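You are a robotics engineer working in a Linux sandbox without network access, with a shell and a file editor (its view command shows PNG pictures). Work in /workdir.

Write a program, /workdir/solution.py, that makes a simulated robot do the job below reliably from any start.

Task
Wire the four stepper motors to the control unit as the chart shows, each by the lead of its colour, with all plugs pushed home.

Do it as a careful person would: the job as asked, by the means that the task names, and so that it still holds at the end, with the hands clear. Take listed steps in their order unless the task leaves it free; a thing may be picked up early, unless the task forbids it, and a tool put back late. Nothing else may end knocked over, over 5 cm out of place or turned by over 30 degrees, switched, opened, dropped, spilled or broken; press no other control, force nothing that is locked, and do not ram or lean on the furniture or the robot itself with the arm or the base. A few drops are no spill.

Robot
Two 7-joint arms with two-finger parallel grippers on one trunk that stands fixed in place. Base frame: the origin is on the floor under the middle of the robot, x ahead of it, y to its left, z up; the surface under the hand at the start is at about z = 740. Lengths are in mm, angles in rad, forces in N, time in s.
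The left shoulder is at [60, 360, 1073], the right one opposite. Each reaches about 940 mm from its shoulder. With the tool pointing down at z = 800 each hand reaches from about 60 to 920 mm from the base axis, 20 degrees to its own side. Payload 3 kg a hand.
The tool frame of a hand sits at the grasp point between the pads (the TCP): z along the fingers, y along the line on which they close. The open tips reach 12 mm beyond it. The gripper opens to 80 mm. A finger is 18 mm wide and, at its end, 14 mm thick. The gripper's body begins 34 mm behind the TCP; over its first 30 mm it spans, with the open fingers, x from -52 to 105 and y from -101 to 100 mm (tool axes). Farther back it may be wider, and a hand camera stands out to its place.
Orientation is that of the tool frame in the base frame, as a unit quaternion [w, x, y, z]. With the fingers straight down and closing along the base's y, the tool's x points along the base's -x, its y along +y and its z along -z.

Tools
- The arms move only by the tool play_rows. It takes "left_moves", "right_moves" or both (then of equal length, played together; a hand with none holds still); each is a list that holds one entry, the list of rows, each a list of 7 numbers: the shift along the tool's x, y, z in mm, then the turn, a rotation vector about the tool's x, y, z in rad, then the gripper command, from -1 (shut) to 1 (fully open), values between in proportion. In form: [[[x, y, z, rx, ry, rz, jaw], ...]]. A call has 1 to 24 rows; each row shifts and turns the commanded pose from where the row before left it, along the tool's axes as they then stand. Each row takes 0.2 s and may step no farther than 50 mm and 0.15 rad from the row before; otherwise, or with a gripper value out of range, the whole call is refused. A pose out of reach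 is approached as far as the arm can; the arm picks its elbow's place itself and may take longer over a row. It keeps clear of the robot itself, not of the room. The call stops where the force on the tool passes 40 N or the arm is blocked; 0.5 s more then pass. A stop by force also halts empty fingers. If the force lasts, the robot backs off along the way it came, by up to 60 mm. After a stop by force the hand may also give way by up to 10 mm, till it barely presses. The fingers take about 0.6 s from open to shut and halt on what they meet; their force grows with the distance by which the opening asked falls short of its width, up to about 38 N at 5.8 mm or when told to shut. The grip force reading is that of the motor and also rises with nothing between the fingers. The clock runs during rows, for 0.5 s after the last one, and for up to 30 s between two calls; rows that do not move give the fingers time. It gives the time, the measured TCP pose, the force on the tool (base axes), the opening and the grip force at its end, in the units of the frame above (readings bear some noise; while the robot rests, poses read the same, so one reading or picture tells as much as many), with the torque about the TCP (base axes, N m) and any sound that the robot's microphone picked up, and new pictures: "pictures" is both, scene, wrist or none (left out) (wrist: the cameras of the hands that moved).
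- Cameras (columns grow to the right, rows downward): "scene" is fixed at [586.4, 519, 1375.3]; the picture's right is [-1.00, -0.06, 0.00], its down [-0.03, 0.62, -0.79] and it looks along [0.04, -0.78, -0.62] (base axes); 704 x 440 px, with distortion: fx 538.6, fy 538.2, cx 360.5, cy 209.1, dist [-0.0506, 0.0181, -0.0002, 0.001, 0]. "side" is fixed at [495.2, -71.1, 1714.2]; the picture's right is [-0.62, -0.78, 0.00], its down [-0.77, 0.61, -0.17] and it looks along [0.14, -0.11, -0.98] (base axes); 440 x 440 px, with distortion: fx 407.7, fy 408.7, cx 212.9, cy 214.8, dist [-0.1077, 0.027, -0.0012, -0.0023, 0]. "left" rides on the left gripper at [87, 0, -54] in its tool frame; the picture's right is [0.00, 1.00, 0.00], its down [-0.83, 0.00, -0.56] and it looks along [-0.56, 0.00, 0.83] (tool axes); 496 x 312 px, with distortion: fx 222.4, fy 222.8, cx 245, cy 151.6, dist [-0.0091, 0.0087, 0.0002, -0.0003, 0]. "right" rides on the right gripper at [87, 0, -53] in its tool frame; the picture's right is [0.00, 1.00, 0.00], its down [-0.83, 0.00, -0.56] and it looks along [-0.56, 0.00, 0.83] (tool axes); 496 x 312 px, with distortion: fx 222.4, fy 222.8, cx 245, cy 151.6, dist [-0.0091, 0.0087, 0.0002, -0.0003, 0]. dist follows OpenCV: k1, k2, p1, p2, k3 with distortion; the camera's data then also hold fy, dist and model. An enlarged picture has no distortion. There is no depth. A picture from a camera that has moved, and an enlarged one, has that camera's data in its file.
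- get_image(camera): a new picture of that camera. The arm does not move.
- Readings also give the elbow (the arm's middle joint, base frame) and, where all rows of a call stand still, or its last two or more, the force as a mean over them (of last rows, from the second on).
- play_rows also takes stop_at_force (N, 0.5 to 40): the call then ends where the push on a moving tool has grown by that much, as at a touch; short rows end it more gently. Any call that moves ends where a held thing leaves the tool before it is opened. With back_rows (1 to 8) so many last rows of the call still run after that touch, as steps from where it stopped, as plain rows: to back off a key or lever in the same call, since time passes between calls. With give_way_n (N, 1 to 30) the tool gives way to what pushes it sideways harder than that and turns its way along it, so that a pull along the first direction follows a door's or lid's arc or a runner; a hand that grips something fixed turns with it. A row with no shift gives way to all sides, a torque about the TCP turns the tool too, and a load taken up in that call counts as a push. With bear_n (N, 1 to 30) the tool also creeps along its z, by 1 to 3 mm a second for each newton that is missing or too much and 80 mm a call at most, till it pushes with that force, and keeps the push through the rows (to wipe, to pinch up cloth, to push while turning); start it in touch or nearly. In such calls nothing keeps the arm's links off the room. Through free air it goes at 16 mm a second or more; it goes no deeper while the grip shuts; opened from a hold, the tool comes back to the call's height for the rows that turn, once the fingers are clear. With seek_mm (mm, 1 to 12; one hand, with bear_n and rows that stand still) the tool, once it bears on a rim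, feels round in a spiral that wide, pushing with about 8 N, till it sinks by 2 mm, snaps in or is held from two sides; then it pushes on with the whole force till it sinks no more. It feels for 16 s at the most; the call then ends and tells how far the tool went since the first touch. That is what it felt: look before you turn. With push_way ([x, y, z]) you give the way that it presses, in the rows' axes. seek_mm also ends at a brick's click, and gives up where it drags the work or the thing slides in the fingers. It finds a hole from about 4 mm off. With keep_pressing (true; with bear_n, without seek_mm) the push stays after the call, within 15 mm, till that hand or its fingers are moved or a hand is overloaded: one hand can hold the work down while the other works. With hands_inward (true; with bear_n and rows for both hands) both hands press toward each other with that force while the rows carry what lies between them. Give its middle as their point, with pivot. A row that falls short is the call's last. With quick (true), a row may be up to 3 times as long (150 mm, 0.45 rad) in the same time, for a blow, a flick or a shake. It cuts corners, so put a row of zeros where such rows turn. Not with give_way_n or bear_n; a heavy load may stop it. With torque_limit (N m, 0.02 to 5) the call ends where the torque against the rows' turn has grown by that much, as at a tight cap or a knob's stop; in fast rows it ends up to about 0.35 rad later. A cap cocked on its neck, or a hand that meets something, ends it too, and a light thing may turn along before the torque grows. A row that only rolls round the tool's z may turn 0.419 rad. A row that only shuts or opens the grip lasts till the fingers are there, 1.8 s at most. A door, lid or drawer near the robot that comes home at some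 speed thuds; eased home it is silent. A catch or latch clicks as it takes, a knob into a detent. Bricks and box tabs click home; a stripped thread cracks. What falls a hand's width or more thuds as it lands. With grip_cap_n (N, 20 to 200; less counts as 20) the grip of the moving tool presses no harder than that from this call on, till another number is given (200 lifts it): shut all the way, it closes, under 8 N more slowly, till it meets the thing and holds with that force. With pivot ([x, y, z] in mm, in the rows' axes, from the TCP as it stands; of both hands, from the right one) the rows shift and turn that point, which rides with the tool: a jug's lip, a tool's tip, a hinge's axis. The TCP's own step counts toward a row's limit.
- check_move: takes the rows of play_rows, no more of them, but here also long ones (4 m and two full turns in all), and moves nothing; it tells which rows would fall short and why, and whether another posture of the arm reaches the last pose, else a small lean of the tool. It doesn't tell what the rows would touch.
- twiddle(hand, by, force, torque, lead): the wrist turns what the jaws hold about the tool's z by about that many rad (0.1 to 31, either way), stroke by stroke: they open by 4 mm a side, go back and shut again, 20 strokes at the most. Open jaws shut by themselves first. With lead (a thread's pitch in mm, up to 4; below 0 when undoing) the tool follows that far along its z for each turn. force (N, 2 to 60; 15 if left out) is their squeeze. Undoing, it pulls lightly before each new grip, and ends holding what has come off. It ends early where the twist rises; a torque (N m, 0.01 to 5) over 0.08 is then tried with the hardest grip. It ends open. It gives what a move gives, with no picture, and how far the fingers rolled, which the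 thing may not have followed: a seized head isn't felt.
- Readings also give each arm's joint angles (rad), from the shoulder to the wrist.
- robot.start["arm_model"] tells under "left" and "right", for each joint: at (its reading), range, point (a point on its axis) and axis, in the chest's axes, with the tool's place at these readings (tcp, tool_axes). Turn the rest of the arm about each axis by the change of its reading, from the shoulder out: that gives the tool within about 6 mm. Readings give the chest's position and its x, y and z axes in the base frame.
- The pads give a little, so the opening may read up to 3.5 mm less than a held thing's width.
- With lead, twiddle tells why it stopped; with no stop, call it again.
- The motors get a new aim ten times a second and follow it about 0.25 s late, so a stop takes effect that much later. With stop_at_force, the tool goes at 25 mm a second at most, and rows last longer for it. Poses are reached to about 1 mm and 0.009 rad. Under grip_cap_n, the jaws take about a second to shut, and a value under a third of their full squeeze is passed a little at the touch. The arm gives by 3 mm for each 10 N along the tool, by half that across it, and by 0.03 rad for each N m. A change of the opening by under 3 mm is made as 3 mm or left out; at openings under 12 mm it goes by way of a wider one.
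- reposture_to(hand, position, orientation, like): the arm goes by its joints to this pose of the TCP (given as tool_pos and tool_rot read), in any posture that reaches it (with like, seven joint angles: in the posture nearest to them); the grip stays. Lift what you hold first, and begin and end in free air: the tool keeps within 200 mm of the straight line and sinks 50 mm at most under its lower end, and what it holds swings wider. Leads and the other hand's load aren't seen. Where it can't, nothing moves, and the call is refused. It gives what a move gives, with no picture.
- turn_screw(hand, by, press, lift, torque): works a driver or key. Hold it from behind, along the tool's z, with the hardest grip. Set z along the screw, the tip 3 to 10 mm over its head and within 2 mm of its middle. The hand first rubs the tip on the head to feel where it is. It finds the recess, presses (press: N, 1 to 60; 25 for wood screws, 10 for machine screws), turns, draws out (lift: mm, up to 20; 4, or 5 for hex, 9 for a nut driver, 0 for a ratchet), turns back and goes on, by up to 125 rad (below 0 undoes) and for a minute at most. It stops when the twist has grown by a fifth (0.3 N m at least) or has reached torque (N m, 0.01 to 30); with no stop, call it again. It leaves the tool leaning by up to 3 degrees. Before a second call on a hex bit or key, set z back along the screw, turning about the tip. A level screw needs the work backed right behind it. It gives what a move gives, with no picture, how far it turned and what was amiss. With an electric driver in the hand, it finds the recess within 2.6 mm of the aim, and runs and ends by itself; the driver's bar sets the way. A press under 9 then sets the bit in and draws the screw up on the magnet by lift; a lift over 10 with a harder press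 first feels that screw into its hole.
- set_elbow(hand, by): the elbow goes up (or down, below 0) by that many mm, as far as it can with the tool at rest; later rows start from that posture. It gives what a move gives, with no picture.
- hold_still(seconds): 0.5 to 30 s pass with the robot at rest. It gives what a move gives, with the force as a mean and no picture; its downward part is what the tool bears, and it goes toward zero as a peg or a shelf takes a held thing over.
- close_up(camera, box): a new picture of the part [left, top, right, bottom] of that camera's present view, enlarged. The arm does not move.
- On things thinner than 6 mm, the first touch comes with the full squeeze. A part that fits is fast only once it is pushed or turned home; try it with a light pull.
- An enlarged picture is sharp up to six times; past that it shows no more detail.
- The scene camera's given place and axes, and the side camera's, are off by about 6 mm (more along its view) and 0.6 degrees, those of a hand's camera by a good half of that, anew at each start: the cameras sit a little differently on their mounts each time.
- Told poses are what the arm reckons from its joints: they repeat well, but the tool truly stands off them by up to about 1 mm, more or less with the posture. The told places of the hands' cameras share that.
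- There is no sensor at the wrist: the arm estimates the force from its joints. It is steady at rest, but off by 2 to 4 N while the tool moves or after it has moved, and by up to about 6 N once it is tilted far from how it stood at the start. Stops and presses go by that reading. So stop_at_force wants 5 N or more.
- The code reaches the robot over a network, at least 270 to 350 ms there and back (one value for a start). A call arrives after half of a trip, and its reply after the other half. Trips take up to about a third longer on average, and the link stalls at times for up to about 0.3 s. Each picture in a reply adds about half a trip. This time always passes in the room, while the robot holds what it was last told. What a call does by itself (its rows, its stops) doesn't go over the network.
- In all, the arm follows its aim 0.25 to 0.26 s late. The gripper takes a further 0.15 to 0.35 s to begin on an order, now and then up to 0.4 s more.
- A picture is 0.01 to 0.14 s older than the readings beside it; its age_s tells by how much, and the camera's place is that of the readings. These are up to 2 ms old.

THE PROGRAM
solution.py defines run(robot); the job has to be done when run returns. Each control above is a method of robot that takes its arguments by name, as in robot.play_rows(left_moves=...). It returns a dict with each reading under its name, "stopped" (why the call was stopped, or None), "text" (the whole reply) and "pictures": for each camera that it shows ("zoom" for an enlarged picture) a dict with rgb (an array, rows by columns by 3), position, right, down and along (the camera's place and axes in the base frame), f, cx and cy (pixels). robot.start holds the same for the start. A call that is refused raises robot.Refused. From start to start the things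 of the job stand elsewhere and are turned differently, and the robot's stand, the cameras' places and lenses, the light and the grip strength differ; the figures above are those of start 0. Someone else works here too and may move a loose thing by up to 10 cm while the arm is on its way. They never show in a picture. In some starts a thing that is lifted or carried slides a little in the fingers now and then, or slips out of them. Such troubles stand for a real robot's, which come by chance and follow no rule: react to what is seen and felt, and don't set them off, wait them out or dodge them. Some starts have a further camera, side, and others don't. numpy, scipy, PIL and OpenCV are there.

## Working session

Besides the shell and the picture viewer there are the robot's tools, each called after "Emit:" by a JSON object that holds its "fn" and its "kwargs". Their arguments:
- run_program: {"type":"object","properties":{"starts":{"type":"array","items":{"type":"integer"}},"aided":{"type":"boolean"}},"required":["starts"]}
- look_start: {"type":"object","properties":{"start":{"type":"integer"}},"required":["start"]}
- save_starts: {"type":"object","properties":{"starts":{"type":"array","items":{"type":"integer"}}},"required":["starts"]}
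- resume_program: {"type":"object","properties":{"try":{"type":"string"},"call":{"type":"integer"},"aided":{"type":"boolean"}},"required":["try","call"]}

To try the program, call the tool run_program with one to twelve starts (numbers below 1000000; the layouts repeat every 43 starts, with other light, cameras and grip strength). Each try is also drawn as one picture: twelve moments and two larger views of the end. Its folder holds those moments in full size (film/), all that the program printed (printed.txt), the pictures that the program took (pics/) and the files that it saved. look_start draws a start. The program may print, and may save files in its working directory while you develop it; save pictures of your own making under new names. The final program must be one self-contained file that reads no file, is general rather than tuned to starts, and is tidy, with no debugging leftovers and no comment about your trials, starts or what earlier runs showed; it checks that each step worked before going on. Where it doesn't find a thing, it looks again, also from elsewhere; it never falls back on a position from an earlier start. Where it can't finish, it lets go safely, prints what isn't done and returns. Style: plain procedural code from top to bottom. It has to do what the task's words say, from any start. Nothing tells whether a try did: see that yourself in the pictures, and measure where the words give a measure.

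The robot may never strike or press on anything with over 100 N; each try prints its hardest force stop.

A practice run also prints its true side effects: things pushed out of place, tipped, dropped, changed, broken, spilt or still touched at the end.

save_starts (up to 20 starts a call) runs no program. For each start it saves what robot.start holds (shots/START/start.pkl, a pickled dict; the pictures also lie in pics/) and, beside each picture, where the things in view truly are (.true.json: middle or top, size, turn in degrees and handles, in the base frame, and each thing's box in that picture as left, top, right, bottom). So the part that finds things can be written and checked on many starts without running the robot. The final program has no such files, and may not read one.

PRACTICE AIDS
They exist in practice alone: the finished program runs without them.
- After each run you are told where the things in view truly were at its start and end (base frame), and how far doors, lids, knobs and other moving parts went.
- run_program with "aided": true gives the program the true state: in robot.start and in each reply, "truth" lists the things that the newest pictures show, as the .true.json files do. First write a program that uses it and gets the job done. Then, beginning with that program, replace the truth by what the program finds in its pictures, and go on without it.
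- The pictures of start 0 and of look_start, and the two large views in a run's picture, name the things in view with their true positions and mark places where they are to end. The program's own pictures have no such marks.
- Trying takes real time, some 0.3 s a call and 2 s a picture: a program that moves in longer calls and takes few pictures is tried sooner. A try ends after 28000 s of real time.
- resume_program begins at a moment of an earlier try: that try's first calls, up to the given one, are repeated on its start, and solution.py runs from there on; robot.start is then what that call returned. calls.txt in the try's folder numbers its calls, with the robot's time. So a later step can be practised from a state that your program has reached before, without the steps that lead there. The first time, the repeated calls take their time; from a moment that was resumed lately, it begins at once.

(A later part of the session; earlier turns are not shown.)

```bash
cd /workdir && sed -n 1,110p runs/047_start251/log.txt | cut -c1-160; cat src/6a_grasp.py
```

```text
chart right [[(26, 25), (28, 51)], [(27, 24), (27, 50)], [(28, 23), (28, 50)], [(28, 23), (29, 53)]]
[[[0.47 0.94 0.45 0.57]
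  [0.45 0.59 0.38 0.95]
  [0.76 0.58 0.5  0.44]
  [0.41 0.48 0.94 0.49]]

 [[0.96 0.76 0.76 0.66]
  [0.75 0.93 0.82 0.57]
  [0.75 0.83 0.95 0.64]
  [0.66 0.62 0.68 0.96]]]
== 0 t 20.7
   grip yellow -150.0 (-163 -26 12|115 5 2) 10.0 0.3 10.3
DO plug yellow E right 10.3 
  see ['1.00 1.00', '0.59 0.71'] (-162 -23 7|115 -1 0)
  grasp 0.4 (-156 -37 15|115 -12 -0)
  down [-0.2 -0.4 -0.6] [-1.6  0.   1. ] 
  shut 15.1 40.2
  held [-14.    0.1  10.2] [ 0.2 11.1 -0.1] 0.87 1.0
  socket [2.6 0.3 1.6] 1.0
  held [-14.    0.   10.2] [ 0.1 11.1  0. ] 0.87 1.0
  enter [-12.4  -0.    0.1] True -6.8 [-0.6  0.9 -2.3]
  push 4.0 True True [ 1.2  0.  -0.3] [-7.9  2.2  0.9]
  seated [ 1.9  0.4 -0.7] (6 -149 41|-0 0 -0) 1.0
== 1 t 87.4 E
   grip green -220.0 (-27 -34 13|94 2 -1) 12.0 inf inf
   drag green -220.0 27.2 (14, 210, 130, 35, '(-75 -96 6|74 0 0)')
   grip blue 220.0 (-49 93 7|-108 1 -3) 12.0 inf inf
   drag blue 220.0 21.7 (17, 270, 50, -35, '(-106 20 6|-126 0 0)')
   grip green 22.0 (-73 -38 12|95 5 4) 16.0 6.7 22.7
   grip blue -22.0 (-92 107 8|-110 -4 -3) 16.0 10.1 38.1
DO plug green M2 right 22.7 
  see ['1.00 1.00', '0.60 0.32'] (-68 -35 7|94 -1 0)
  grasp 12.3 (-70 -50 20|107 -1 -12)
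  down [ 0.1 -0.9 -0. ] [0.7 0.2 1.6] 
  shut 14.9 40.2
  held [-14.3   0.2  12.8] [ 3.7  0.1 -0.2] 0.71 1.0
  socket [0.6 0.7 1.1] 1.0
  held [-14.5   0.2  12.9] [ 3.6 -0.1  0.1] 0.85 1.0
  enter [-12.2   0.1   0.5] True -7.7 [-2.4  1.8  1.4]
  push 4.0 True True [ 0.4  0.9 -0.3] [-23.1  -4.3   8. ]
  seated [ 0.5  0.5 -0.5] (2 23 41|-0 0 -1) 1.0
== 2 t 156.6 E M2
   grip green -220.0 (-11 -27 7|22 -3 -0) 0.0 3.8 3.8
DO plug green Y right 3.8 
  see ['1.00 1.00', '0.61 0.25'] (-7 -26 7|22 -1 0)
  grasp 4.4 (-23 -31 16|10 -18 0)
  down [ 0.3 -0.3 -0.1] [1.1 1.  0.3] 
  shut 15.4 39.8
  held [-12.3  -0.2  12.5] [ 0.2 17.8 -1. ] 0.83 0.0
  socket [1.8 0.1 1.7] 0.42
  held [-12.3  -0.2  12.6] [ 0.2 17.7 -0.9] 0.88 0.0
  socket [1.6 0.1 1.6] 0.5
  held [-12.4  -0.2  12.6] [ 0.3 17.7 -0.8] 0.9 0.0
  socket [1.7 0.1 1.9] 0.5
  held [-12.3  -0.2  12.5] [ 0.3 17.6 -0.9] 0.88 0.0
  socket [ 1.7 -0.   1.6] 0.5
  held [-12.4  -0.2  12.6] [ 0.2 17.7 -0.9] 0.88 0.0
  socket [1.6 0.  1.7] 0.5
  held [-12.4  -0.1  12.5] [ 0.2 17.6 -0.7] 0.9 0.0
  put down 15.1
== 3 t 226.4 E M2
   grip green -220.0 (-71 -212 8|-45 13 2) 0.0 0.9 0.9
DO plug green Y right 0.9 
  see ['1.00 1.00', '0.51 0.50'] (-70 -213 7|-46 10 0)
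  grasp 1.5 (-80 -203 17|-46 -1 4)
  down [ 0.4 -0.5 -0. ] [0.1 0.4 0.1] 
  shut 15.4 39.3
  held [-12.7  -0.1   9.6] [-1.5 11.3 -0.2] 0.92 1.0
  socket [2.  0.1 2. ] 0.5
  held [-12.6  -0.    9.6] [-1.4 11.4 -0.2] 0.87 1.0
  socket [1.1 0.1 2.6] 0.5
  held [-12.7  -0.    9.7] [-1.4 11.3 -0.1] 0.88 1.0
  socket [2.  0.2 2.1] 0.46
  held [-12.6   0.    9.7] [-1.2 11.4 -0. ] 0.82 1.0
  socket [0.8 0.1 2.5] 0.5
  held [-12.7   0.1   9.6] [-1.3 11.3  0. ] 0.92 1.0
  socket [1.8 0.1 2.3] 0.5
  held [-12.7  -0.2   9.7] [-1.4 11.3 -0.5] 0.89 1.0
  put down 15.1
== 4 t 297.0 E M2
   grip green -220.0 (-70 -216 8|-43 12 -0) 0.0 9.2 9.2
   drag green -220.0 4.2 None
DO plug green Y right 9.2 
  see ['1.00 1.00', '0.51 0.50'] (-68 -217 7|-43 10 0)
  grasp 9.0 (-79 -211 21|-53 10 12)
  down [ 0.8  0.1 -0.4] [-0.1  1.2  1.7] 
  shut 15.1 40.0
  held [-13.   -0.1  12.2] [-4.9 -0.7 -0. ] 0.83 1.0
  socket [ 0.6  0.3 -0. ] 0.15
  held [-13.3  -0.2  12.4] [-4.7 -0.9 -0.4] 0.85 1.0
  socket [ 0.7  0.3 -0. ] 0.17
  held [-13.3  -0.2  12.4] [-4.8 -0.9 -0.3] 0.87 1.0
  socket [2.2 0.3 2.9] 0.67
  held [-13.1  -0.1  12.3] [-4.7 -0.8 -0.2] 0.85 1.0
  socket [0.7 0.3 3.6] 0.5
  held [-13.3  -0.2  12.4] [-4.6 -0.9 -0.3] 0.85 1.0
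  socket [0.9 0.4 1.5] 0.23
  held [-13.2  -0.2  12.3] [-4.6 -0.9 -0.2] 0.86 1.0
  put down 15.1
== 5 t 366.4 E M2
   grip green -220.0 (-107 -228 14|-59 3 5) 0.0 3.2 3.2
DO plug green Y right 3.2 
  see ['1.00 1.00', '0.59 0.26'] (-106 -230 12|-59 1 8)
  grasp 4.4 (-113 -217 19|-59 -10 0)
  down [ 1.  -0.4  0.2] [ 0.5  1.5 -0.4] 
  shut 15.1 40.0
  held [-12.6   0.2   8.8] [ 0.9 12.1  0.2] 0.89 0.0
  socket [1.8 0.1 2.1] 0.5
  held [-12.6  -0.2   8.8] [ 0.6 12.1 -0.9] 0.87 0.0
  socket [0.9 0.1 2.3] 0.5
# ---------------------------------------------------------------- choosing a grasp

HAND_BODY = np.vstack([lattice((-21, 0, 21), np.linspace(-102, 102, 21), (-34,)),
                       lattice((-24, 24), (-102, 102), (-48,)), lattice((-30, 30), np.linspace(-95, 95, 11), (-90,)),
                       lattice((-52, -40, -29), (-17, 0, 17), (-46,)),
                       lattice((96,), (-13, 13), (-50,)), lattice((77, 109), (-13, 13), (-64,))])
PLUG_POINTS = np.vstack([lattice(np.linspace(-26, 0, 5), (-8, 0, 8), (6.5,)), lattice((9,), (-5, 5), (4,)),
                         [[-33, 0, 3]]])
FINGER_POINTS = np.vstack([lattice((-8.5, 8.5), (0, 14), (12,)), lattice((-9.5, 9.5), (0, 14.5), (10, -6)),
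                           lattice((-10.5, 10.5), (26,), (-25,))])
NUT_RIM = np.array([turn("z", yaw) @ [NUT_RADIUS, 0, NUT_HEIGHT / 2] for yaw in range(0, 360, 15)])


def finger_points(width):
    half = FINGER_POINTS + [0, width / 2, 0]
    return np.vstack([half, half * [1, -1, 1]])


def rig_boxes(job):
    """What the hand must stay clear of, as the lower and upper corners of boxes in rig axes."""
    boxes = [((-1, -250, -50), (70, 250, 11)), ((0, -97, -50), UNIT_BOX[1])]
    for y in MOTORS:
        boxes += [((0, y - 13, -50), (16, y + 13, 53)), ((14, y - 22, -50), (58, y + 22, 68)),
                  ((26, y - 9, -50), (46, y + 9, 96))]
    for socket in job["plugged"]:
        boxes.append(((-34, socket - 8, -50), (0, socket + 8, SOCKET_Z + 6.5)))
    return np.array(boxes, float)


def rig_clearance(job, tool, width):
    points = to_local(job["rig"], to_base(tool, np.vstack([HAND_BODY, finger_points(width)])))[:, None]
    boxes = rig_boxes(job)
    return np.maximum(boxes[:, 0] - points, points - boxes[:, 1]).max(axis=2).min()


def reach_margin(hand, tool):
    """How far the arm is from being stretched out, in mm; below zero also where the wrist can't turn so far."""
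    offset = wrist_offset(hand, tool)
    along = offset @ tool[1][:, 2]
    twist = wrap(SIDE[hand] * (heading(tool[1][:, 1]) - 90 - heading(offset)) + 45)
    return min(719 - np.hypot(np.sqrt(offset @ offset - along ** 2) - 88, along), 2 * (140 - abs(twist)))


def carry_margin(hand, start, goal):
    """The margin of reach for a carry; below zero also where it turns a plug so far that its cable would curl."""
    swing = abs(wrist_yaw(hand, goal) - wrist_yaw(hand, start))
    return min(reach_margin(hand, start), reach_margin(hand, goal), 2 * (175 - swing))


def obstacles(scene, colour, piece, end):
    """Points along the cables and points on the plugs, but for a piece of one cable and for one end's plug."""
    cables = [np.zeros((0, 3))]
    for other, cable in scene["cables"].items():
        points = resampled(cable, 2 * CABLE_STEPS)
        cables.append(points[(distances(points, cable) < 10) & ((distances(points, piece) > 7) | (other != colour))])
    plugs = [to_base(other["plug"], PLUG_POINTS) for other in scene["ends"] if other is not end]
    return np.vstack(cables), np.reshape(plugs, (-1, 3))


def finger_room(points, tool, width):
    """How far points lie outside of the space that the open fingers sweep, or enclose, on their way down."""
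    across = tool[1][:, 1] * [1, 1, 0] / np.linalg.norm(tool[1][:2, 1])
    ahead = np.array([across[1], -across[0], 0])
    x, y, z = ((points - to_base(tool, [0, 0, 12])) @ np.column_stack([ahead, across, UP])).T
    lean = np.maximum(z, 0) * np.tan(np.arcsin(ahead @ tool[1][:, 2]))
    outside = [abs(x + lean / 2) - 9.5 - abs(lean) / 2, abs(y) - width / 2 - 14.5 - np.clip(.6 * (z - 18), 0, 12), -z]
    return np.max(outside, axis=0).min(initial=50.)


def clearance(job, scene, tool, width):
    """How far a hand stays from the rig and, less a margin, from the nuts, which tip over at a touch."""
    rims = np.reshape(scene["nuts"][:, None] + NUT_RIM, (-1, 3))
    return min(rig_clearance(job, tool, width), finger_room(rims, tool, width) - 5)


def crowding(job, scene, cables, plugs, tool, width):
    """The cost of what lies in the way of a grasp, and of having tried it before."""
    room = clearance(job, scene, tool, width)
    if room < 2:
        return np.inf
    return (max(0., 5 - room) / 2 + 1.2 * max(0., 5 - finger_room(cables, tool, width))
            + 4 * max(0., 2 - finger_room(plugs, tool, width)) + 8 * np.sum(distances(job["tried"], tool[0]) < 8))


def above_table(tool, width, gap):
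    """The tool drawn back along its fingers till they are a gap over the table, and by how much it rose."""
    rise = max(0., TABLE_Z + gap - to_base(tool, finger_points(width))[:, 2].min())
    return (tool[0] + rise * tool[1][:, 2] / tool[1][2, 2], tool[1]), rise


def held_pose(tool, plug):
    """Where a plug will be, in tool axes, once the pads have shut on it."""
    pitch = np.degrees(np.arcsin(plug[1][:, 0] @ tool[1][:, 2]))
    return to_local(tool, plug[0]) * [1, 0, 1], FINGERS_DOWN @ turn("y", pitch)


def tool_for(target, held, offset):
    """The tool's pose that puts the held plug at an offset from a target pose."""
    return compose((to_base(target, offset), target[1]), inverse(held))


def faced(plug, backwards):
    """A plug's pose, or that of its body seen from the other end."""
    return compose(plug, (np.array([-26., 0., 0.]), turn("z", 180))) if backwards else plug


def best_grip(job, scene, end, plug, socket, hands):
    """The cheapest grip on a plug's body, nose away from the camera, by a hand that reaches any socket given."""
    cables, plugs = obstacles(scene, end["colour"], end["cable"][:6], end)
    yaw, pitch, lean = Rotation.from_matrix(plug[1]).as_euler("ZYX", degrees=True)
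    nose = to_base(plug, [4, 0, 0]) * [1, 1, 0]
    draped = 12. * bool(socket) * (nearest(nose, cables[cables[:, 2] > plug[0][2] - 2] * [1, 1, 0]) < 8)
    best = {"cost": np.inf}
    for back, gap, tilt, roll, skew in itertools.product((13.8, 17), (22, 19.5), (11, 5, 0, 17, 24),
                                                         (0, -4, 4, -8, 8, -12, 12), (0, -12, 12, -22, 22)):
        cost = (back - 13.8) + (22 - gap) + (abs(tilt - 11) + abs(roll)) / 6 + (abs(skew) + abs(lean - roll)) / 8
        if abs(lean - roll) > 24 or cost > best["cost"]:
            continue
        width = gap + .42 * abs(skew) + .15 * abs(lean - roll)
        rotation = hand_rotation(yaw + skew, tilt + np.clip(-pitch, -20, 6), roll)
        tool, rise = above_table((to_base(plug, [-back, 0, 0]) - 7.5 * rotation[:, 2], rotation), width, .6)
        if rise + abs(roll) / 7 > 7.3:
            continue
        cost += draped + rise / 2 + crowding(job, scene, cables, plugs, tool, width)
        seated = tool_for(socket_pose(job, socket), held_pose(tool, plug), [0, 0, 0]) if socket else tool
        if cost >= best["cost"] or socket and rig_clearance(job, seated, 26) < 1.5:
            continue
        for hand in hands:
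            margin = carry_margin(hand, tool, seated)
            total = cost + max(0., 40 - margin) / 15
            if margin > 4 and total < best["cost"]:
                best = {"cost": total, "hand": hand, "tool": tool, "width": width}
    return best
```

```bash
cd /workdir && cat pics_at.py; cat src/3_fitting.py; python3 pics_at.py 047 251 245 290 zoom
```

```text
# pics_at.py RUN start t0 t1 [kind] : pictures taken between two robot times
import glob,os,cv2,sys
from show import sheet
r='runs/%s_start%s'%tuple(sys.argv[1:3]); t0,t1=map(float,sys.argv[3:5]); kind=sys.argv[5] if len(sys.argv)>5 else ''
P=[p for p in sorted(glob.glob(r+'/pics/*.png'),key=lambda p:int(os.path.basename(p).split('_')[0])) if not os.path.basename(p).startswith('000')]
pc=[c for c in (l.split() for l in open(r+'/calls.txt')) if c[3] in('get_image','close_up')]
sel=[(c,p) for c,p in zip(pc,P) if t0<=float(c[1])<=t1 and kind in p][:12]
sheet([cv2.imread(p)[...,::-1].copy() for c,p in sel],3,500,tags=[c[0]+' '+c[1] for c,p in sel])
# ---------------------------------------------------------------- fitting shapes to edges

def outline(view, pose, shape, spacing):
    """Points of a convex shape that lie on its outline in a picture, their normals there, and the outline."""
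    pixels = project(view, to_base(pose, shape))
    hull = cv2.convexHull(pixels.astype(np.float32), returnPoints=False)[:, 0]
    points, normals = [np.zeros((0, 3))], [np.zeros((0, 2))]
    for a, b in zip(hull, np.roll(hull, -1)):
        side = pixels[b] - pixels[a]
        length = np.linalg.norm(side)
        count = min(int(length / spacing), 40)
        if count:
            normal = np.array([side[1], -side[0]]) / length
            points.append(shape[a] + np.outer((np.arange(count) + .5) / count, shape[b] - shape[a]))
            normals.append(np.tile(normal * np.sign(normal @ (pixels[a] - pixels.mean(axis=0))), (count, 1)))
    return np.vstack(points), np.vstack(normals), pixels[hull].astype(np.float32)


def depth_inside(polygon, pixels):
    return np.array([cv2.pointPolygonTest(polygon, (float(u), float(v)), True) for u, v in pixels])


def slopes(image, pixels, normals, reach):
    """How fast the image rises along each normal, in steps of a quarter pixel, and those steps."""
    steps = np.arange(-round(4 * reach), round(4 * reach) + 1) / 4
    line = pixels[:, None] + steps[:, None] * normals[:, None]
    tangents = (normals @ [[0, 1], [-1, 0]])[:, None]
    profile = np.mean([sample(image, line + k * tangents) for k in (-1.5, -.5, .5, 1.5)], axis=0)
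    return 4 * ndimage.gaussian_filter1d(profile, 2.5, axis=1, order=1, mode="nearest"), steps


def matches(view, points, pixels, normals, response, steps, least):
    """For each point, the pixel along its normal where the response peaks, and whether that is an edge."""
    peak = (response * (1 - .3 * (steps / steps[-1]) ** 2)).argmax(axis=1)
    found = (response[np.arange(len(peak)), peak] > least) & (peak > 0) & (peak < len(steps) - 1)
    return view, points, normals, pixels + steps[peak, None] * normals, found


def falling_edges(view, pose, points, normals, image, reach, least):
    pixels = project(view, to_base(pose, points))
    seen = in_picture(view, pixels, 2)
    rise, steps = slopes(image, pixels[seen], normals[seen], max(2., reach * pixels_per_mm(view, pose[0])))
    return matches(view, points[seen], pixels[seen], normals[seen], -rise, steps, least)


def plug_edges(view, pose, reach, colour):
    """Edge matches for a plug's coloured body and for its white nose."""
    image = balanced(view)
    spacing = max(2., .7 * pixels_per_mm(view, pose[0]))
    body, nose, tail = (outline(view, pose, shape, spacing) for shape in (BODY, NOSE, TAIL))
    eye = to_local(pose, view["position"])[0]
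    covers = ([nose[2]] if eye > 0 else [tail[2]] if eye < -26 else []), [body[2]]
    channels = image @ CHROMA[colour], image.min(axis=2)
    found = []
    for (points, normals, _), polygons, channel in zip((body, nose), covers, channels):
        free = np.ones(len(points), bool)
        for polygon in polygons:
            free &= depth_inside(polygon, project(view, to_base(pose, points))) < -.6 * spacing
        found.append(falling_edges(view, pose, points[free], normals[free], channel, reach, .035))
    return found


def unit_edges(view, pose, reach):
    points, normals, _ = outline(view, pose, UNIT, 3.)
    return [falling_edges(view, pose, points, normals, balanced(view) @ CHROMA["teal"], reach, .03)]


def rim_outline(view, pose):
    """Points on the middle line of a socket's rim, side by side, and their normals in the picture."""
    half = np.array([0, *RIM_SIZE]) / 2
    outward = np.repeat([[0, 1, 0], [0, -1, 0], [0, 0, 1], [0, 0, -1]], 12, axis=0)
    along = np.cross(outward, [1, 0, 0])
    points = (outward + along * np.tile(np.linspace(-.8, .8, 12), 4)[:, None]) * half
    pixels = project(view, to_base(pose, points))
    normals = (project(view, to_base(pose, points + along)) - pixels) @ [[0, 1], [-1, 0]]
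    normals *= np.sign(np.sum(normals * (pixels - pixels.mean(axis=0)), axis=1, keepdims=True))
    return points, pixels, normals / np.linalg.norm(normals, axis=1, keepdims=True)


def rim_edges(view, pose, reach, white_face):
    """Edge matches for a socket's grey rim, between the dark hole and the face around it."""
    points, pixels, normals = rim_outline(view, pose)
    scale = pixels_per_mm(view, pose[0])
    image = np.log(balanced(view)[..., 0] + .15)
    inner, steps = slopes(image, pixels - normals * scale * RIM_WIDTH / 2, normals, reach * scale)
    outer, _ = slopes(image, pixels + normals * scale * RIM_WIDTH / 2, normals, reach * scale)
    response = np.sqrt(np.maximum(inner, 0) * np.maximum(outer if white_face else -outer, 0))
    return [matches(view, points, pixels, normals, response, steps, .04)]


def shifted(pose, change):
    return compose(pose, (change[:3], Rotation.from_rotvec(change[3:]).as_matrix()))


def misfit(pose, edges):
    return np.concatenate([np.sum((project(view, to_base(pose, points)) - pixels) * normals, axis=1)
                           for view, points, normals, pixels, _ in edges])


def fit_pose(guess, spread, find_edges, reaches, noise=.4):
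    """Move a shape from its guessed pose till it fits the edges that are found within shrinking reaches.

    spread is how far the guess may be off, in mm and degrees, along and about the shape's axes. Returns
    the pose and, for each set of edges, the share of its points that fit.
    """
    stiffness = 1 / np.concatenate([spread[:3], np.radians(spread[3:])]) ** 2
    nudges = np.diag([1e-2] * 3 + [1e-3] * 3)
    change = np.zeros(6)
    for reach in reaches:
        edges = find_edges(shifted(guess, change), reach)
        found = np.concatenate([edge[4] for edge in edges])
        wide = max(noise, .3 * reach * pixels_per_mm(edges[0][0], guess[0]))
        for scale in np.geomspace(wide, max(noise, wide / 4), 4):
            errors = misfit(shifted(guess, change), edges)
            jacobian = np.column_stack([(misfit(shifted(guess, change + nudge), edges) - errors) / nudge.sum()
                                        for nudge in nudges])
            weights = found / (scale ** 2 + errors ** 2) / 4
            change -= np.linalg.solve(jacobian.T @ (jacobian * weights[:, None]) + np.diag(stiffness),
                                      jacobian.T @ (errors * weights) + stiffness * change)
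    pose = shifted(guess, change)
    return pose, [np.sum(edge[4] & (abs(misfit(pose, [edge])) < 2.5 * noise)) / max(len(edge[4]), 1) for edge in edges]


def camera_error(view, width):
    """How far a hand's camera sits off its told place, in tool axes, from where it sees the pads' borders."""
    steps = np.linspace(0, 1, 10)[:, None]
    borders = [np.array(start) + steps * np.subtract(end, start) + [0, width / 2, 0]
               for start, end in (((9, 9.4, 9), (9, 9.55, -3.7)), ((6.5, 8.3, -5.7), (-7, 8.3, -5.7)))]
    points = np.array([border * [1, side, 1] for border in borders for side in (-1, 1)])
    pixels = project(view, to_base(view["tool"], points))
    normals = (pixels[:, -1] - pixels[:, 0]) @ [[0, 1], [-1, 0]]
    normals *= np.sign(normals[:, :1]) * [[1], [-1], [1], [-1]] / np.linalg.norm(normals, axis=1, keepdims=True)
    normals = np.broadcast_to(normals[:, None], pixels.shape)
    darkness = -np.log(view["rgb"].mean(axis=2) + 15)
    across = np.arange(-13, 13.1, .75)
    errors = lattice(across, across, np.arange(-30, 30.1, 1.5)) @ camera_pose(view)[1].T @ view["tool"][1]
    pixels = project(view, to_base(view["tool"], points - errors[:, None, None]))
    contrast = sample(darkness, pixels + 2.5 * normals) - sample(darkness, pixels - 2.5 * normals)
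    scores = np.minimum(contrast, .5).mean(axis=2).min(axis=1) + contrast.mean(axis=(1, 2)) / 3
    guess = shifted(view["tool"], np.r_[-errors[scores.argmax()], 0, 0, 0])
    pose, shares = fit_pose(guess, (3, 3, 3, .01, .01, .01), lambda at, reach: [
        falling_edges(view, at, border, -normal, darkness, reach, .08) for border, normal in zip(points, normals)],
        (2, 1.5, 1))
    return -to_local(view["tool"], pose[0]) if min(shares) > .75 else None


def refit_rig(views, guess, reaches):
    pose, shares = fit_pose(guess, (10, 10, 1, .01, .01, 4), lambda at, reach: [
        edge for view in views for edge in unit_edges(view, at, reach)], reaches, noise=.8)
    return pose if max(shares) > .6 else None


def find_rig(views):
    """The rig's pose, from the outline of the teal control unit, or None."""
    inside = lattice((8, 54), np.linspace(-90, 90, 7), (67,)), lattice((0,), np.linspace(-88, 88, 5), (19,))
    around = np.vstack([lattice((72,), np.linspace(-90, 90, 5), (67,)), lattice((-8,), np.linspace(-90, 90, 5), (7,)),
                        lattice((15, 45), (-115, 115), (67,))])
    points = np.vstack([*inside, around])
    signs = np.r_[np.ones(len(points) - len(around)), -np.ones(len(around))]
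    places = lattice(np.arange(620, 940, 6), np.arange(-350, 300, 6), (TABLE_Z,))
    masks = [blurred(colour_masks(view)["teal"], 2) for view in views]
    best = 0., None
    for yaw in range(-24, 25, 4):
        spots = places[:, None] + points @ turn("z", yaw).T
        scores = sum(sample(mask, project(view, spots)) for view, mask in zip(views, masks)) @ signs
        if scores.max() > best[0]:
            best = scores.max(), (places[scores.argmax()], turn("z", yaw))
    return None if best[1] is None else refit_rig(views, best[1], (9, 6, 4, 3, 2))
```

```bash
cd /workdir && grep -h "  socket" runs/04[3-7]_*/log.txt | awk '{print $NF}' | sort -n | uniq -c | head -60; for f in runs/04[3-7]_*/log.txt runs/039_*/log.txt runs/036_*/log.txt; do n=$(grep "  socket" $f | awk '$NF<=0.7' | wc -l); [ $n -gt 1 ] && echo $f $n; done
```

```text
      1 0.15
      1 0.17
      2 0.23
      2 0.25
      2 0.33
      1 0.42
      2 0.46
     26 0.5
      2 0.52
      1 0.58
      2 0.6
      1 0.62
      1 0.67
      1 0.69
      1 0.71
      6 0.75
      2 0.83
      1 0.85
      1 0.88
      2 0.94
      1 0.96
      2 0.98
    452 1.0
runs/043_start230/log.txt 12
runs/047_start251/log.txt 29
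runs/047_start252/log.txt 2
runs/047_start271/log.txt 2
```

View /workdir/tmp/a.png

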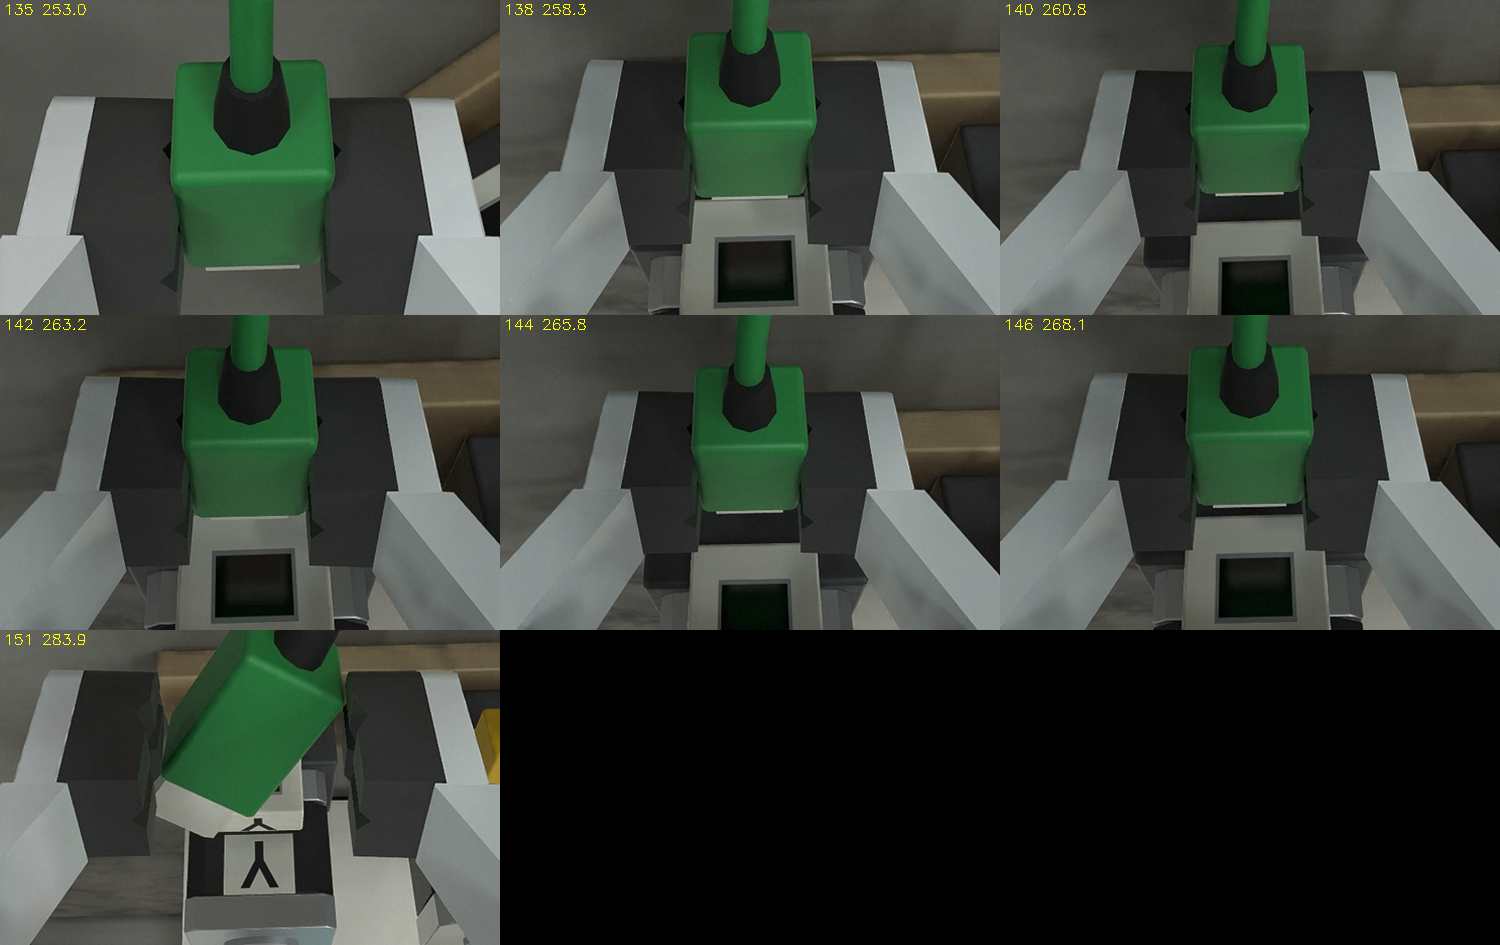

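```bash
cd /workdir && grep -n -B3 -A3 "  socket.* 0\.[0-6]" runs/043_start230/log.txt | cut -c1-140 | head -70; cat src/2_geometry.py
```

```text
17-  down [0.2 0.3 0.1] [ 1.  -0.3 -0.1] 
18-  shut 15.0 46.3
19-  held [-14.6   0.1  11.2] [ 0.1 11.3  0.1] 0.84 1.0
20:  socket [-1.   0.4 -0. ] 0.33
21-  held [-15.   0.  11.] [-0.1  7.8 -0.4] 0.84 0.94
22:  socket [-1.8  0.1 -2.9] 1.0
23-  held [-14.8   0.   10.9] [-0.1  8.  -0.4] 0.92 0.28
24-  enter [-12.3  -0.4  -0.5] True -8.4 [-5.5  0.7  2.1]
25-  push 4.0 True True [-0.2  0.3  0. ] [-21.7   4.    6.1]
--
32-  down [-0.1 -0.3 -0.1] [-0.9  0.2  1.3] stopped in row 6 (right hand): the force on the tool changed
33-  shut 15.1 46.2
34-  held [-12.4   0.2  10.1] [-0.4 11.2  0.1] 0.82 1.0
35:  socket [-0.4  0.2 -2.2] 1.0
36-  held [-12.6   0.1  10.1] [-0.6 10.7  0.2] 0.92 0.89
37-  enter [-12.5   0.3  -0.5] True -8.3 [-5.   1.2 -0.9]
38-  push 4.0 True True [ 0.   0.1 -0.5] [-17.7  -1.8   5.1]
--
64-  down [-0.7  0.3  0.1] [ 0.4 -0.4  0.8] 
65-  shut 15.1 45.9
66-  held [-15.   -0.   11.1] [ 0.1 11.2 -0.4] 0.86 1.0
67:  socket [-0.4  0.2 -3.1] 1.0
68-  held [-14.7  -0.1  10.9] [ 0.  10.9 -0.8] 0.89 1.0
69-  enter [-12.8  -0.6  -0.3] False -8.7 [-0.5 -1.3 -0.3]
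70-  seek [-2.2  0.1  0.4] .1, 1073.0]
--
80-  down [0.5 0.7 0.3] [ 0.1 -0.3 -0.1] 
81-  shut 15.1 46.0
82-  held [-12.2  -0.1  12.8] [-0.5 16.8 -0.5] 0.84 0.0
83:  socket [-0.7  0.2  2. ] 0.5
84-  held [-12.2   0.   12.8] [-0.5 16.7 -0.3] 0.89 0.0
85:  socket [-1.   0.5 -0.1] 0.62
86-  held [-12.1   0.   12.8] [-0.5 16.8 -0.3] 0.9 0.0
87:  socket [-0.9  0.3  2.3] 0.46
88-  held [-12.2  -0.   12.7] [-0.5 16.6 -0.4] 0.88 0.0
89:  socket [-0.7  0.4  1.9] 0.5
90-  held [-12.2   0.   12.7] [-0.6 16.5 -0.3] 0.93 0.0
91:  socket [-1.5  0.3  2. ] 0.6
92-  held [-12.3   0.   12.9] [-0.4 16.7 -0.3] 0.9 0.0
93-  put down 15.0
94-== 5 t 353.2 X E M3
--
99-  down [-0.9 -0.2  0.3] [ 0.1 -1.8 -0.5] 
100-  shut 15.2 45.8
101-  held [-13.6  -0.   11.5] [-1.  16.8 -0.4] 0.82 0.0
102:  socket [-1.4  0.5  2.6] 0.58
103-  held [-13.8   0.   11.7] [-0.9 16.6 -0.2] 0.84 0.0
104:  socket [-1.   0.4 -0.1] 0.6
105-  held [-13.8  -0.   11.7] [-1.  16.6 -0.3] 0.86 0.0
106:  socket [0.  0.5 2. ] 0.52
107-  held [-13.8  -0.1  11.6] [-1.1 16.5 -0.4] 0.82 0.0
108:  socket [-0.7  0.4  1.7] 0.5
109-  held [-13.7  -0.   11.7] [-1.  16.8 -0.2] 0.89 0.0
110:  socket [-0.9  0.5  0.8] 0.52
111-  held [-13.8   0.1  11.7] [-0.9 16.7 -0. ] 0.82 0.0
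112-  put down 15.2
113-== 6 t 417.5 X E M3
--
118-  down [0.5 0.  0.1] [ 0.4 -0.3 -0.5] 
119-  shut 15.1 45.9
120-  held [-11.2   0.   12.7] [ 0.  24.1 -0.4] 0.86 0.0
121:  socket [-1.7  0.2 -2.8] 1.0
122-  held [-11.2   0.1  12.7] [-0.  24.2 -0.3] 0.87 0.0
123-  enter [-12.7  -0.2  -0.2] False -9.6 [-1.2  0.1 -0.7]
124-  seek [-6.6  0.8  0.5] .1, 1072.8]
--
158-  down [ 0.6 -0.3  0.6] [-1.8  0.3 -1.3] 
159-  shut 15.1 46.1
160-  held [-12.    0.1  12.6] [-0.1 17.7 -0.2] 0.81 0.0
161:  socket [ 0.   0.3 -2.3] 1.0
# ---------------------------------------------------------------- geometry

def turn(axis, degrees):
    return Rotation.from_euler(axis, degrees, degrees=True).as_matrix()


def hand_rotation(yaw, tilt=0., roll=0.):
    """Fingers down, with the camera looking along yaw; a positive tilt points the fingers forward."""
    return turn("z", yaw) @ turn("x", roll) @ turn("y", -tilt) @ FINGERS_DOWN


def heading(direction):
    return np.degrees(np.arctan2(direction[1], direction[0]))


def wrap(degrees):
    return (degrees + 180) % 360 - 180


def angle_between(first, second):
    return np.degrees(Rotation.from_matrix(first.T @ second).magnitude())


def to_base(pose, points):
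    return pose[0] + np.asarray(points, float) @ pose[1].T


def to_local(pose, points):
    return (np.asarray(points, float) - pose[0]) @ pose[1]


def compose(first, second):
    return to_base(first, second[0]), first[1] @ second[1]


def inverse(pose):
    return -pose[1].T @ pose[0], pose[1].T


def distances(points, others):
    """For each point, how far the nearest of the others is."""
    gaps = np.reshape(points, (-1, 1, 3)) - np.reshape(others, (-1, 3))
    return np.linalg.norm(gaps, axis=2).min(axis=1, initial=np.inf)


def nearest(point, others):
    return distances(point, others)[0]


def resampled(line, count):
    """So many points, evenly spaced along a line of points."""
    along = np.r_[0, np.cumsum(np.linalg.norm(np.diff(line, axis=0), axis=1))]
    return np.column_stack([np.interp(np.linspace(0, along[-1], count), along, column) for column in line.T])


def lattice(*axes):
    return np.stack(np.meshgrid(*axes, indexing="ij"), -1).reshape(-1, len(axes)).astype(float)


def rounded_box(box, radius):
    """Points whose convex hull is a box with rounded edges."""
    low, high = np.array(box[0]) + radius, np.array(box[1]) - radius
    ways = lattice((0, 1), (0, 1), (0, 1))[1:]
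    ways /= np.linalg.norm(ways, axis=1, keepdims=True)
    return np.vstack([np.where(signs > 0, high, low) + radius * ways * signs
                      for signs in lattice((-1, 1), (-1, 1), (-1, 1))])


BODY = rounded_box(BODY_BOX, 1.1)
NOSE = np.vstack([lattice((0, NOSE_LENGTH - 1.5), (-5.9, 5.9), (-4.07, 4.07)),
                  lattice((NOSE_LENGTH,), (-5., 5.), (-3.17, 3.17))])
TAIL = np.vstack([lattice((-26,), (-4, 4), (-4, 4)), lattice((-35,), (-3, 3), (-3, 3))])
UNIT = rounded_box(UNIT_BOX, 2.)


# ---------------------------------------------------------------- pictures

def camera_pose(view):
    return np.asarray(view["position"], float), np.column_stack([view["right"], view["down"], view["along"]])


def project(view, points):
    local = to_local(camera_pose(view), points)
    depth = np.maximum(local[..., 2], 1.)
    x, y = local[..., 0] / depth, local[..., 1] / depth
    if "dist" in view:
        k1, k2, p1, p2, k3 = view["dist"]
        r = np.minimum(x * x + y * y, 4.)
        gain = 1 + r * (k1 + r * (k2 + r * k3))
        x, y = (x * gain + 2 * p1 * x * y + p2 * (r + 2 * x * x),
                y * gain + 2 * p2 * x * y + p1 * (r + 2 * y * y))
    return np.stack([view["cx"] + view["f"] * x, view["cy"] + view.get("fy", view["f"]) * y], -1)


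def pixels_per_mm(view, point):
    return view["f"] / max((point - view["position"]) @ view["along"], 1.)


def in_picture(view, pixels, margin=0.):
    height, width = view["rgb"].shape[:2]
    return np.all((pixels >= margin) & (pixels <= np.array([width, height]) - 1 - margin), axis=-1)


def sample(image, pixels):
    return ndimage.map_coordinates(image, [pixels[..., 1], pixels[..., 0]], order=1, mode="nearest")


def table_grey(view):
    """The colour of the table, taken as the median of the picture's unsaturated middle tones."""
    pixels = view["rgb"][:view["rgb"].shape[0] * 2 // 3:2, ::2].reshape(-1, 3).astype(float)
    plain = pixels[(np.ptp(pixels, axis=1) < .3 * pixels.max(axis=1)) & (pixels.max(axis=1) > 30)]
    return np.median(plain, axis=0) if len(plain) else np.full(3, 90.)


def balanced(view):
    """The picture with the table's grey as one."""
    return (view["rgb"] / view["grey"]).astype(np.float32)


def blurred(image, sigma):
    return cv2.GaussianBlur(np.float32(image), (0, 0), sigma)


def hsv(view, sigma):
    return cv2.split(cv2.cvtColor(blurred(balanced(view), sigma), cv2.COLOR_RGB2HSV))


def colour_masks(view):
    hue, saturation, value = hsv(view, .6)
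    masks = {name: (abs(wrap(hue - centre)) < (20 if name == "green" else 11)) & (value > .3)
             & (saturation > {"yellow": .58, "red": .42}.get(name, .36)) for name, centre in HUES.items()}
    masks["white"] = (saturation < .25) & (value > 1.3)
    return masks
```

```bash
cd /workdir && cat src/4_robot.py src/8_log.py dev.py; ls runs/047_start251 | head -40; ls runs/047_start251/pics | sed -n 60,90p
```

```text
# ---------------------------------------------------------------- moving and looking

def tool_pose(job, hand):
    w, x, y, z = job["readings"][hand + "_tool_rot"]
    return np.array(job["readings"][hand + "_tool_pos"], float), Rotation.from_quat([x, y, z, w]).as_matrix()


def opening(job, hand):
    return job["readings"][hand + "_grip_width"]


def steps_needed(start, goal, speed):
    return int(max(np.linalg.norm(goal[0] - start[0]) / (speed * .2), angle_between(start[1], goal[1]) / 7.5)) + 1


def rows_between(start, goal, count, jaw):
    step = Rotation.from_matrix(start[1].T @ goal[1]).as_rotvec() / count
    shift = start[1].T @ (goal[0] - start[0]) / count
    return [[*Rotation.from_rotvec(-k * step).apply(shift).tolist(), *step.tolist(), jaw] for k in range(count)]


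def still_rows(job, hand, count):
    return [[0., 0., 0., 0., 0., 0., job["jaw"][hand]]] * count


def play(job, rows, **options):
    """Play rows for one hand or both. Returns whether they ran to their end."""
    for first in range(0, len(next(iter(rows.values()))), 24):
        reply = job["robot"].play_rows(**{hand + "_moves": [part[first:first + 24]] for hand, part in rows.items()},
                                       **options)
        job["readings"] = reply
        if reply["stopped"]:
            if 'changed' not in reply['stopped'] and 'sank' not in reply['stopped']: log('  STOP',reply['t'],reply['stopped'],[(h,reply[h+'_joint angles'],reply[h+'_tool_pos']) for h in rows]) #DEV
            return False
    return True


def move(job, paths, speed=170., settle=0, **options):
    """Take each hand through its list of poses, all hands in step. Returns whether nothing stopped them."""
    rows = {hand: [] for hand in paths}
    starts = {hand: tool_pose(job, hand) for hand in paths}
    for poses in zip(*paths.values()):
        goals = dict(zip(paths, poses))
        count = max(steps_needed(starts[hand], goals[hand], speed) for hand in paths)
        for hand in paths:
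            rows[hand] += rows_between(starts[hand], goals[hand], count, job["jaw"][hand])
        starts = goals
    return play(job, {hand: part + still_rows(job, hand, settle) for hand, part in rows.items()}, **options)


def aim_jaws(job, hand, width):
    """Set the opening that the next rows of this hand will ask for."""
    job["jaw"][hand] = width / 40. - 1


def set_jaws(job, hand, width):
    aim_jaws(job, hand, width)
    play(job, {hand: still_rows(job, hand, 2)})


def raised(pose, height):
    """The same pose, at least so high over the table."""
    return np.array([*pose[0][:2], max(pose[0][2], TABLE_Z + height)]), pose[1]


def wrist_yaw(hand, tool):
    """The heading of a hand, counted the way round that its wrist turns."""
    return wrap(heading(tool[1][:, 1]) - 90 + 70 * SIDE[hand]) - 70 * SIDE[hand]


def turning_path(hand, start, goal):
    """Poses from start to goal that turn the hand the way round that its wrist allows."""
    yaws = [wrist_yaw(hand, pose) for pose in (start, goal)]
    if abs(yaws[1] - yaws[0]) < 150:
        return [goal]
    return [((start[0] + goal[0]) / 2, hand_rotation(np.mean(yaws))), goal]


def wrist_offset(hand, tool):
    return to_base(tool, [0, 0, -207]) - SHOULDER[hand]


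def elbow_swing(job, hand):
    """How far the elbow is out of the upright plane through shoulder and wrist."""
    across = np.cross(UP, wrist_offset(hand, tool_pose(job, hand)))
    return abs(across @ (job["readings"][hand + "_elbow"] - SHOULDER[hand])) / np.linalg.norm(across)


def raise_elbow(job, hand):
    """Bring back an elbow that has swung aside; high over the table, if need be, by a new posture of the arm."""
    with contextlib.suppress(job["robot"].Refused):
        if elbow_swing(job, hand) > 40:
            job["readings"] = job["robot"].set_elbow(hand=hand, by=200)
        tool = tool_pose(job, hand)
        if elbow_swing(job, hand) > 70 and tool[0][2] > TABLE_Z + 160:
            log('  REPOSTURE',hand,round(elbow_swing(job, hand)),job['readings'][hand+'_joint angles'])
            bearing, yaw = np.radians([heading(wrist_offset(hand, tool)), heading(tool[1][:, 1]) - 90])
            like = [-SIDE[hand] * bearing, .3, 0., 2., 0., .9, SIDE[hand] * (yaw - bearing)]
            job["readings"] = job["robot"].reposture_to(hand=hand, position=tool[0].tolist(), like=like,
                                                        orientation=list(job["readings"][hand + "_tool_rot"]))
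            log('  ->',round(elbow_swing(job, hand)),job['readings'][hand+'_joint angles'])


def travel(job, hand, goal, height, speed=170., settle=0):
    """Go up to a height, across, and down to the goal. Returns whether nothing stopped the hand."""
    start = raised(tool_pose(job, hand), height)
    if not move(job, {hand: [start, *turning_path(hand, start, raised(goal, height))]}, speed):
        return False
    raise_elbow(job, hand)
    return move(job, {hand: [goal]}, speed / 2, settle)


def rise(job, hand, height):
    """Take an empty hand straight up. Where a cable comes taut round the fingers, give way towards the rig."""
    for _ in range(3):
        if move(job, {hand: [raised(tool_pose(job, hand), height)]}, speed=25., settle=2, stop_at_force=9):
            return
        place, rotation = tool_pose(job, hand)
        log('  RISE',show(job,(place,rotation)),force(job,hand))
        if to_local(job["rig"], place)[0] < -100 and place[2] > TABLE_Z + 50:
            move(job, {hand: [(place + 50 * job["rig"][1][:, 0], rotation)]}, speed=40., settle=2)


def withdraw(job, hand):
    """Take a hand up out of the cables' reach and unwind its wrist; its next rows open it wide."""
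    if tool_pose(job, hand)[0][2] < TABLE_Z + CLEAR_HEIGHT - 5:
        rise(job, hand, CLEAR_HEIGHT)
        above = raised(tool_pose(job, hand), CLEAR_HEIGHT)
        move(job, {hand: [above, *turning_path(hand, above, (above[0], FINGERS_DOWN))[:-1]]}, speed=100.)
    aim_jaws(job, hand, 80)


def park(job, hand):
    """Take an empty hand away to its own side, well over the table."""
    withdraw(job, hand)
    move(job, {hand: [(np.array([520., 420. * SIDE[hand] - 40, TABLE_Z + 250]), FINGERS_DOWN)]}, speed=220.)


def clear_for(job, hand):
    """Take the other hand out of this one's way."""
    park(job, HANDS[hand == "left"])


def as_view(job, hand, picture):
    """A hand camera's picture with the tool's pose, the table's grey and the camera's true place."""
    view = dict(picture, tool=compose(camera_pose(picture), inverse(job["mount"][hand])), grey=job["grey"][hand])
    view["position"] = picture["position"] + view["tool"][1] @ job["camera_error"][hand]
    return view


def look_from(job, goals):
    """Move both hands and take a picture with each."""
    move(job, {hand: [pose] for hand, pose in goals.items()}, speed=200., settle=1)
    views = []
    for hand in goals:
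        raise_elbow(job, hand)
        picture = job["robot"].get_image(camera=hand)["pictures"][hand]
        job["grey"][hand] = table_grey(picture)
        views.append(as_view(job, hand, picture))
    return views


def look_closely(job, hand, points, margin):
    """An enlarged picture from a hand's camera that shows these points with a margin in mm."""
    view = dict(job["robot"].start["pictures"][hand])
    tool = tool_pose(job, hand)
    place, axes = compose(tool, job["mount"][hand])
    view.update(zip(("right", "down", "along"), axes.T), position=place + tool[1] @ job["camera_error"][hand])
    pixels = project(view, points)
    size = np.array(view["rgb"].shape[1::-1], float)
    span = np.ptp(pixels, axis=0) + 2 * margin * pixels_per_mm(view, np.mean(points, axis=0))
    span = size * np.clip(max(span / size), 1 / 6, .9)
    corner = np.clip((pixels.min(axis=0) + pixels.max(axis=0) - span) / 2, 0, size - span)
    reply = job["robot"].close_up(camera=hand, box=[*corner.tolist(), *(corner + span).tolist()])
    return as_view(job, hand, reply["pictures"]["zoom"])


def new_job(robot):
    job = {"robot": robot, "readings": robot.start, "jaw": dict.fromkeys(HANDS, 1.), "mount": {}, "grey": {},
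           "camera_error": {hand: np.zeros(3) for hand in HANDS}, "plugged": {}, "tried": [], "set_aside": []}
    for hand in HANDS:
        job["mount"][hand] = compose(inverse(tool_pose(job, hand)), camera_pose(robot.start["pictures"][hand]))
        job["grey"][hand] = table_grey(robot.start["pictures"][hand])
    return job


def find_cameras_and_rig(job):
    """Measure where the hands' cameras sit and where the rig stands. Returns whether that worked."""
    for ahead, aside in ((560, -50), (620, -130), (520, 30), (600, 80)):
        views = look_from(job, {hand: (np.array([ahead, aside + 170. * SIDE[hand], TABLE_Z + 250]), FINGERS_DOWN)
                                for hand in HANDS})
        errors = [camera_error(view, opening(job, hand)) for hand, view in zip(HANDS, views)]
        if any(error is None for error in errors):
            continue
        for hand, view, error in zip(HANDS, views, errors):
            job["camera_error"][hand] = job["camera_error"][hand] + error
            view["position"] = view["position"] + view["tool"][1] @ error
        job["rig"] = find_rig(views)
        if job["rig"] is not None:
            return True
    return False


import pickle,os
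def log(*a):
    if os.path.exists('src'): print(*a)
    else: print(*a,file=open('log.txt','a'))
def show(job,pose):
    p=compose(inverse(job['rig']),pose); return '(%.0f %.0f %.0f|%.0f %.0f %.0f)'%(*p[0],*Rotation.from_matrix(p[1]).as_euler('ZYX',degrees=True))
def dump(job,name,sc): pickle.dump(({k:v for k,v in job.items() if k not in('robot','readings')},dict(sc,views=[{k:v for k,v in w.items() if k!='layers'} for w in sc['views']])),open(name+'.pkl','wb'))


NAME=dict(zip((220,150,-150,-220,66,22,-22,-66),'Z X E Y M1 M2 M3 M4'.split()))

def force(job, hand):
    return np.array(job["readings"][hand + "_contact_force"], float)


import glob,pickle,json,numpy as np,cv2,time
exec(''.join(open(f).read() for f in sorted(glob.glob('src/[1-8]*.py'))))
from lib import quatR
from show import sheet
from geo import loadpic
def start_views(i,cal=True):
    d=pickle.load(open(f'shots/{i}/start.pkl','rb')); V=[]
    for h in HANDS:
        v=dict(d['pictures'][h]); v['tool']=(np.array(d[h+'_tool_pos']),quatR(d[h+'_tool_rot'])); v['grey']=table_grey(v)
        e=camera_error(v,d[h+'_grip_width']); v['err']=e
        if e is not None: v['position']=v['position']+v['tool'][1]@e
        V.append(v)
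    return V
def draw(view,pose,shapes,im=None,col=(255,0,255)):
    im=view['rgb'].copy() if im is None else im
    for s in shapes: cv2.polylines(im,[(outline(view,pose,s,5)[2]*16).astype(np.int32)],True,col,1,cv2.LINE_AA,4)
    return im
calls.txt
film
film.png
log.txt
pics
printed.txt
s00.pkl
s01.pkl
s02.pkl
s03.pkl
s04.pkl
s05.pkl
s06.pkl
s07.pkl
s08.pkl
s09.pkl
s10.pkl
s11.pkl
s12.pkl
s13.pkl
s14.pkl
s15.pkl
solution.py
073_zoom.png
080_zoom.json
080_zoom.png
084_zoom.json
084_zoom.png
094_zoom.json
094_zoom.png
095_zoom.json
095_zoom.png
100_left.json
100_left.png
101_right.json
101_right.png
103_left.json
103_left.png
104_right.json
104_right.png
107_left.json
107_left.png
108_right.json
108_right.png
113_zoom.json
113_zoom.png
120_zoom.json
120_zoom.png
124_zoom.json
124_zoom.png
126_zoom.json
126_zoom.png
128_zoom.json
128_zoom.png
```

```bash
cd /workdir && cat geo.py | sed -n 1,40p; cat runs/047_start251/pics/138_zoom.json 2>/dev/null | head -30; grep -n "def socket_pose" -A6 src/*.py; grep -n '"rig"\] *=' src/*.py
```

```text
import numpy as np, cv2, pickle, json
def project(c,P):
    d=np.asarray(P,float)-c['position']; z=d@c['along']; x=d@c['right']/z; y=d@c['down']/z
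    if 'dist' in c:
        k1,k2,p1,p2,k3=c['dist']; r=x*x+y*y; s=1+k1*r+k2*r*r
        x,y=x*s+2*p1*x*y+p2*(r+2*x*x), y*s+p1*(r+2*y*y)+2*p2*x*y
    return np.stack([c['cx']+c['f']*x, c['cy']+c.get('fy',c['f'])*y],-1)
def ray(c,uv):
    uv=np.asarray(uv,float); K=np.array([[c['f'],0,c['cx']],[0,c.get('fy',c['f']),c['cy']],[0,0,1]])
    n=cv2.undistortPoints(uv.reshape(-1,1,2),K,np.array(c.get('dist',[0]*5),float)).reshape(uv.shape)
    d=n[...,:1]*c['right']+n[...,1:]*c['down']+c['along']; return d/np.linalg.norm(d,axis=-1,keepdims=True)
def tri(obs):
    A=np.zeros((3,3));b=np.zeros(3)
    for c,uv in obs:
        d=ray(c,uv); M=np.eye(3)-np.outer(d,d); A+=M; b+=M@c['position']
    P=np.linalg.solve(A,b); return P,[np.round(project(c,P)-uv,1) for c,uv in obs]
def loadpic(path):
    c={k:(np.array(v) if isinstance(v,list) else v) for k,v in json.load(open(path+'.json')).items()}
    c['rgb']=cv2.imread(path+'.png')[:,:,::-1].copy(); return c
def warp(c,O,U,V,nu,nv):
    g=np.asarray(O,float)+np.arange(nu)[None,:,None]*np.asarray(U,float)+np.arange(nv)[:,None,None]*np.asarray(V,float)
    uv=project(c,g).astype(np.float32); return cv2.remap(c['rgb'],uv[...,0],uv[...,1],cv2.INTER_CUBIC)
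src/5b_survey.py:83:def socket_pose(job, socket):
src/5b_survey.py-84-    return compose(job["rig"], (np.array([1., socket, SOCKET_Z]), np.eye(3)))
src/5b_survey.py-85-
src/5b_survey.py-86-
src/5b_survey.py-87-def free_sockets(job, colour):
src/5b_survey.py-88-    return [socket for socket in job["wiring"][colour] if socket not in job["plugged"]]
src/5b_survey.py-89-
src/4_robot.py:198:        job["rig"] = find_rig(views)
src/5b_survey.py:255:        job["rig"] = refit_rig(views, job["rig"], (4, 3, 2)) or job["rig"]
```

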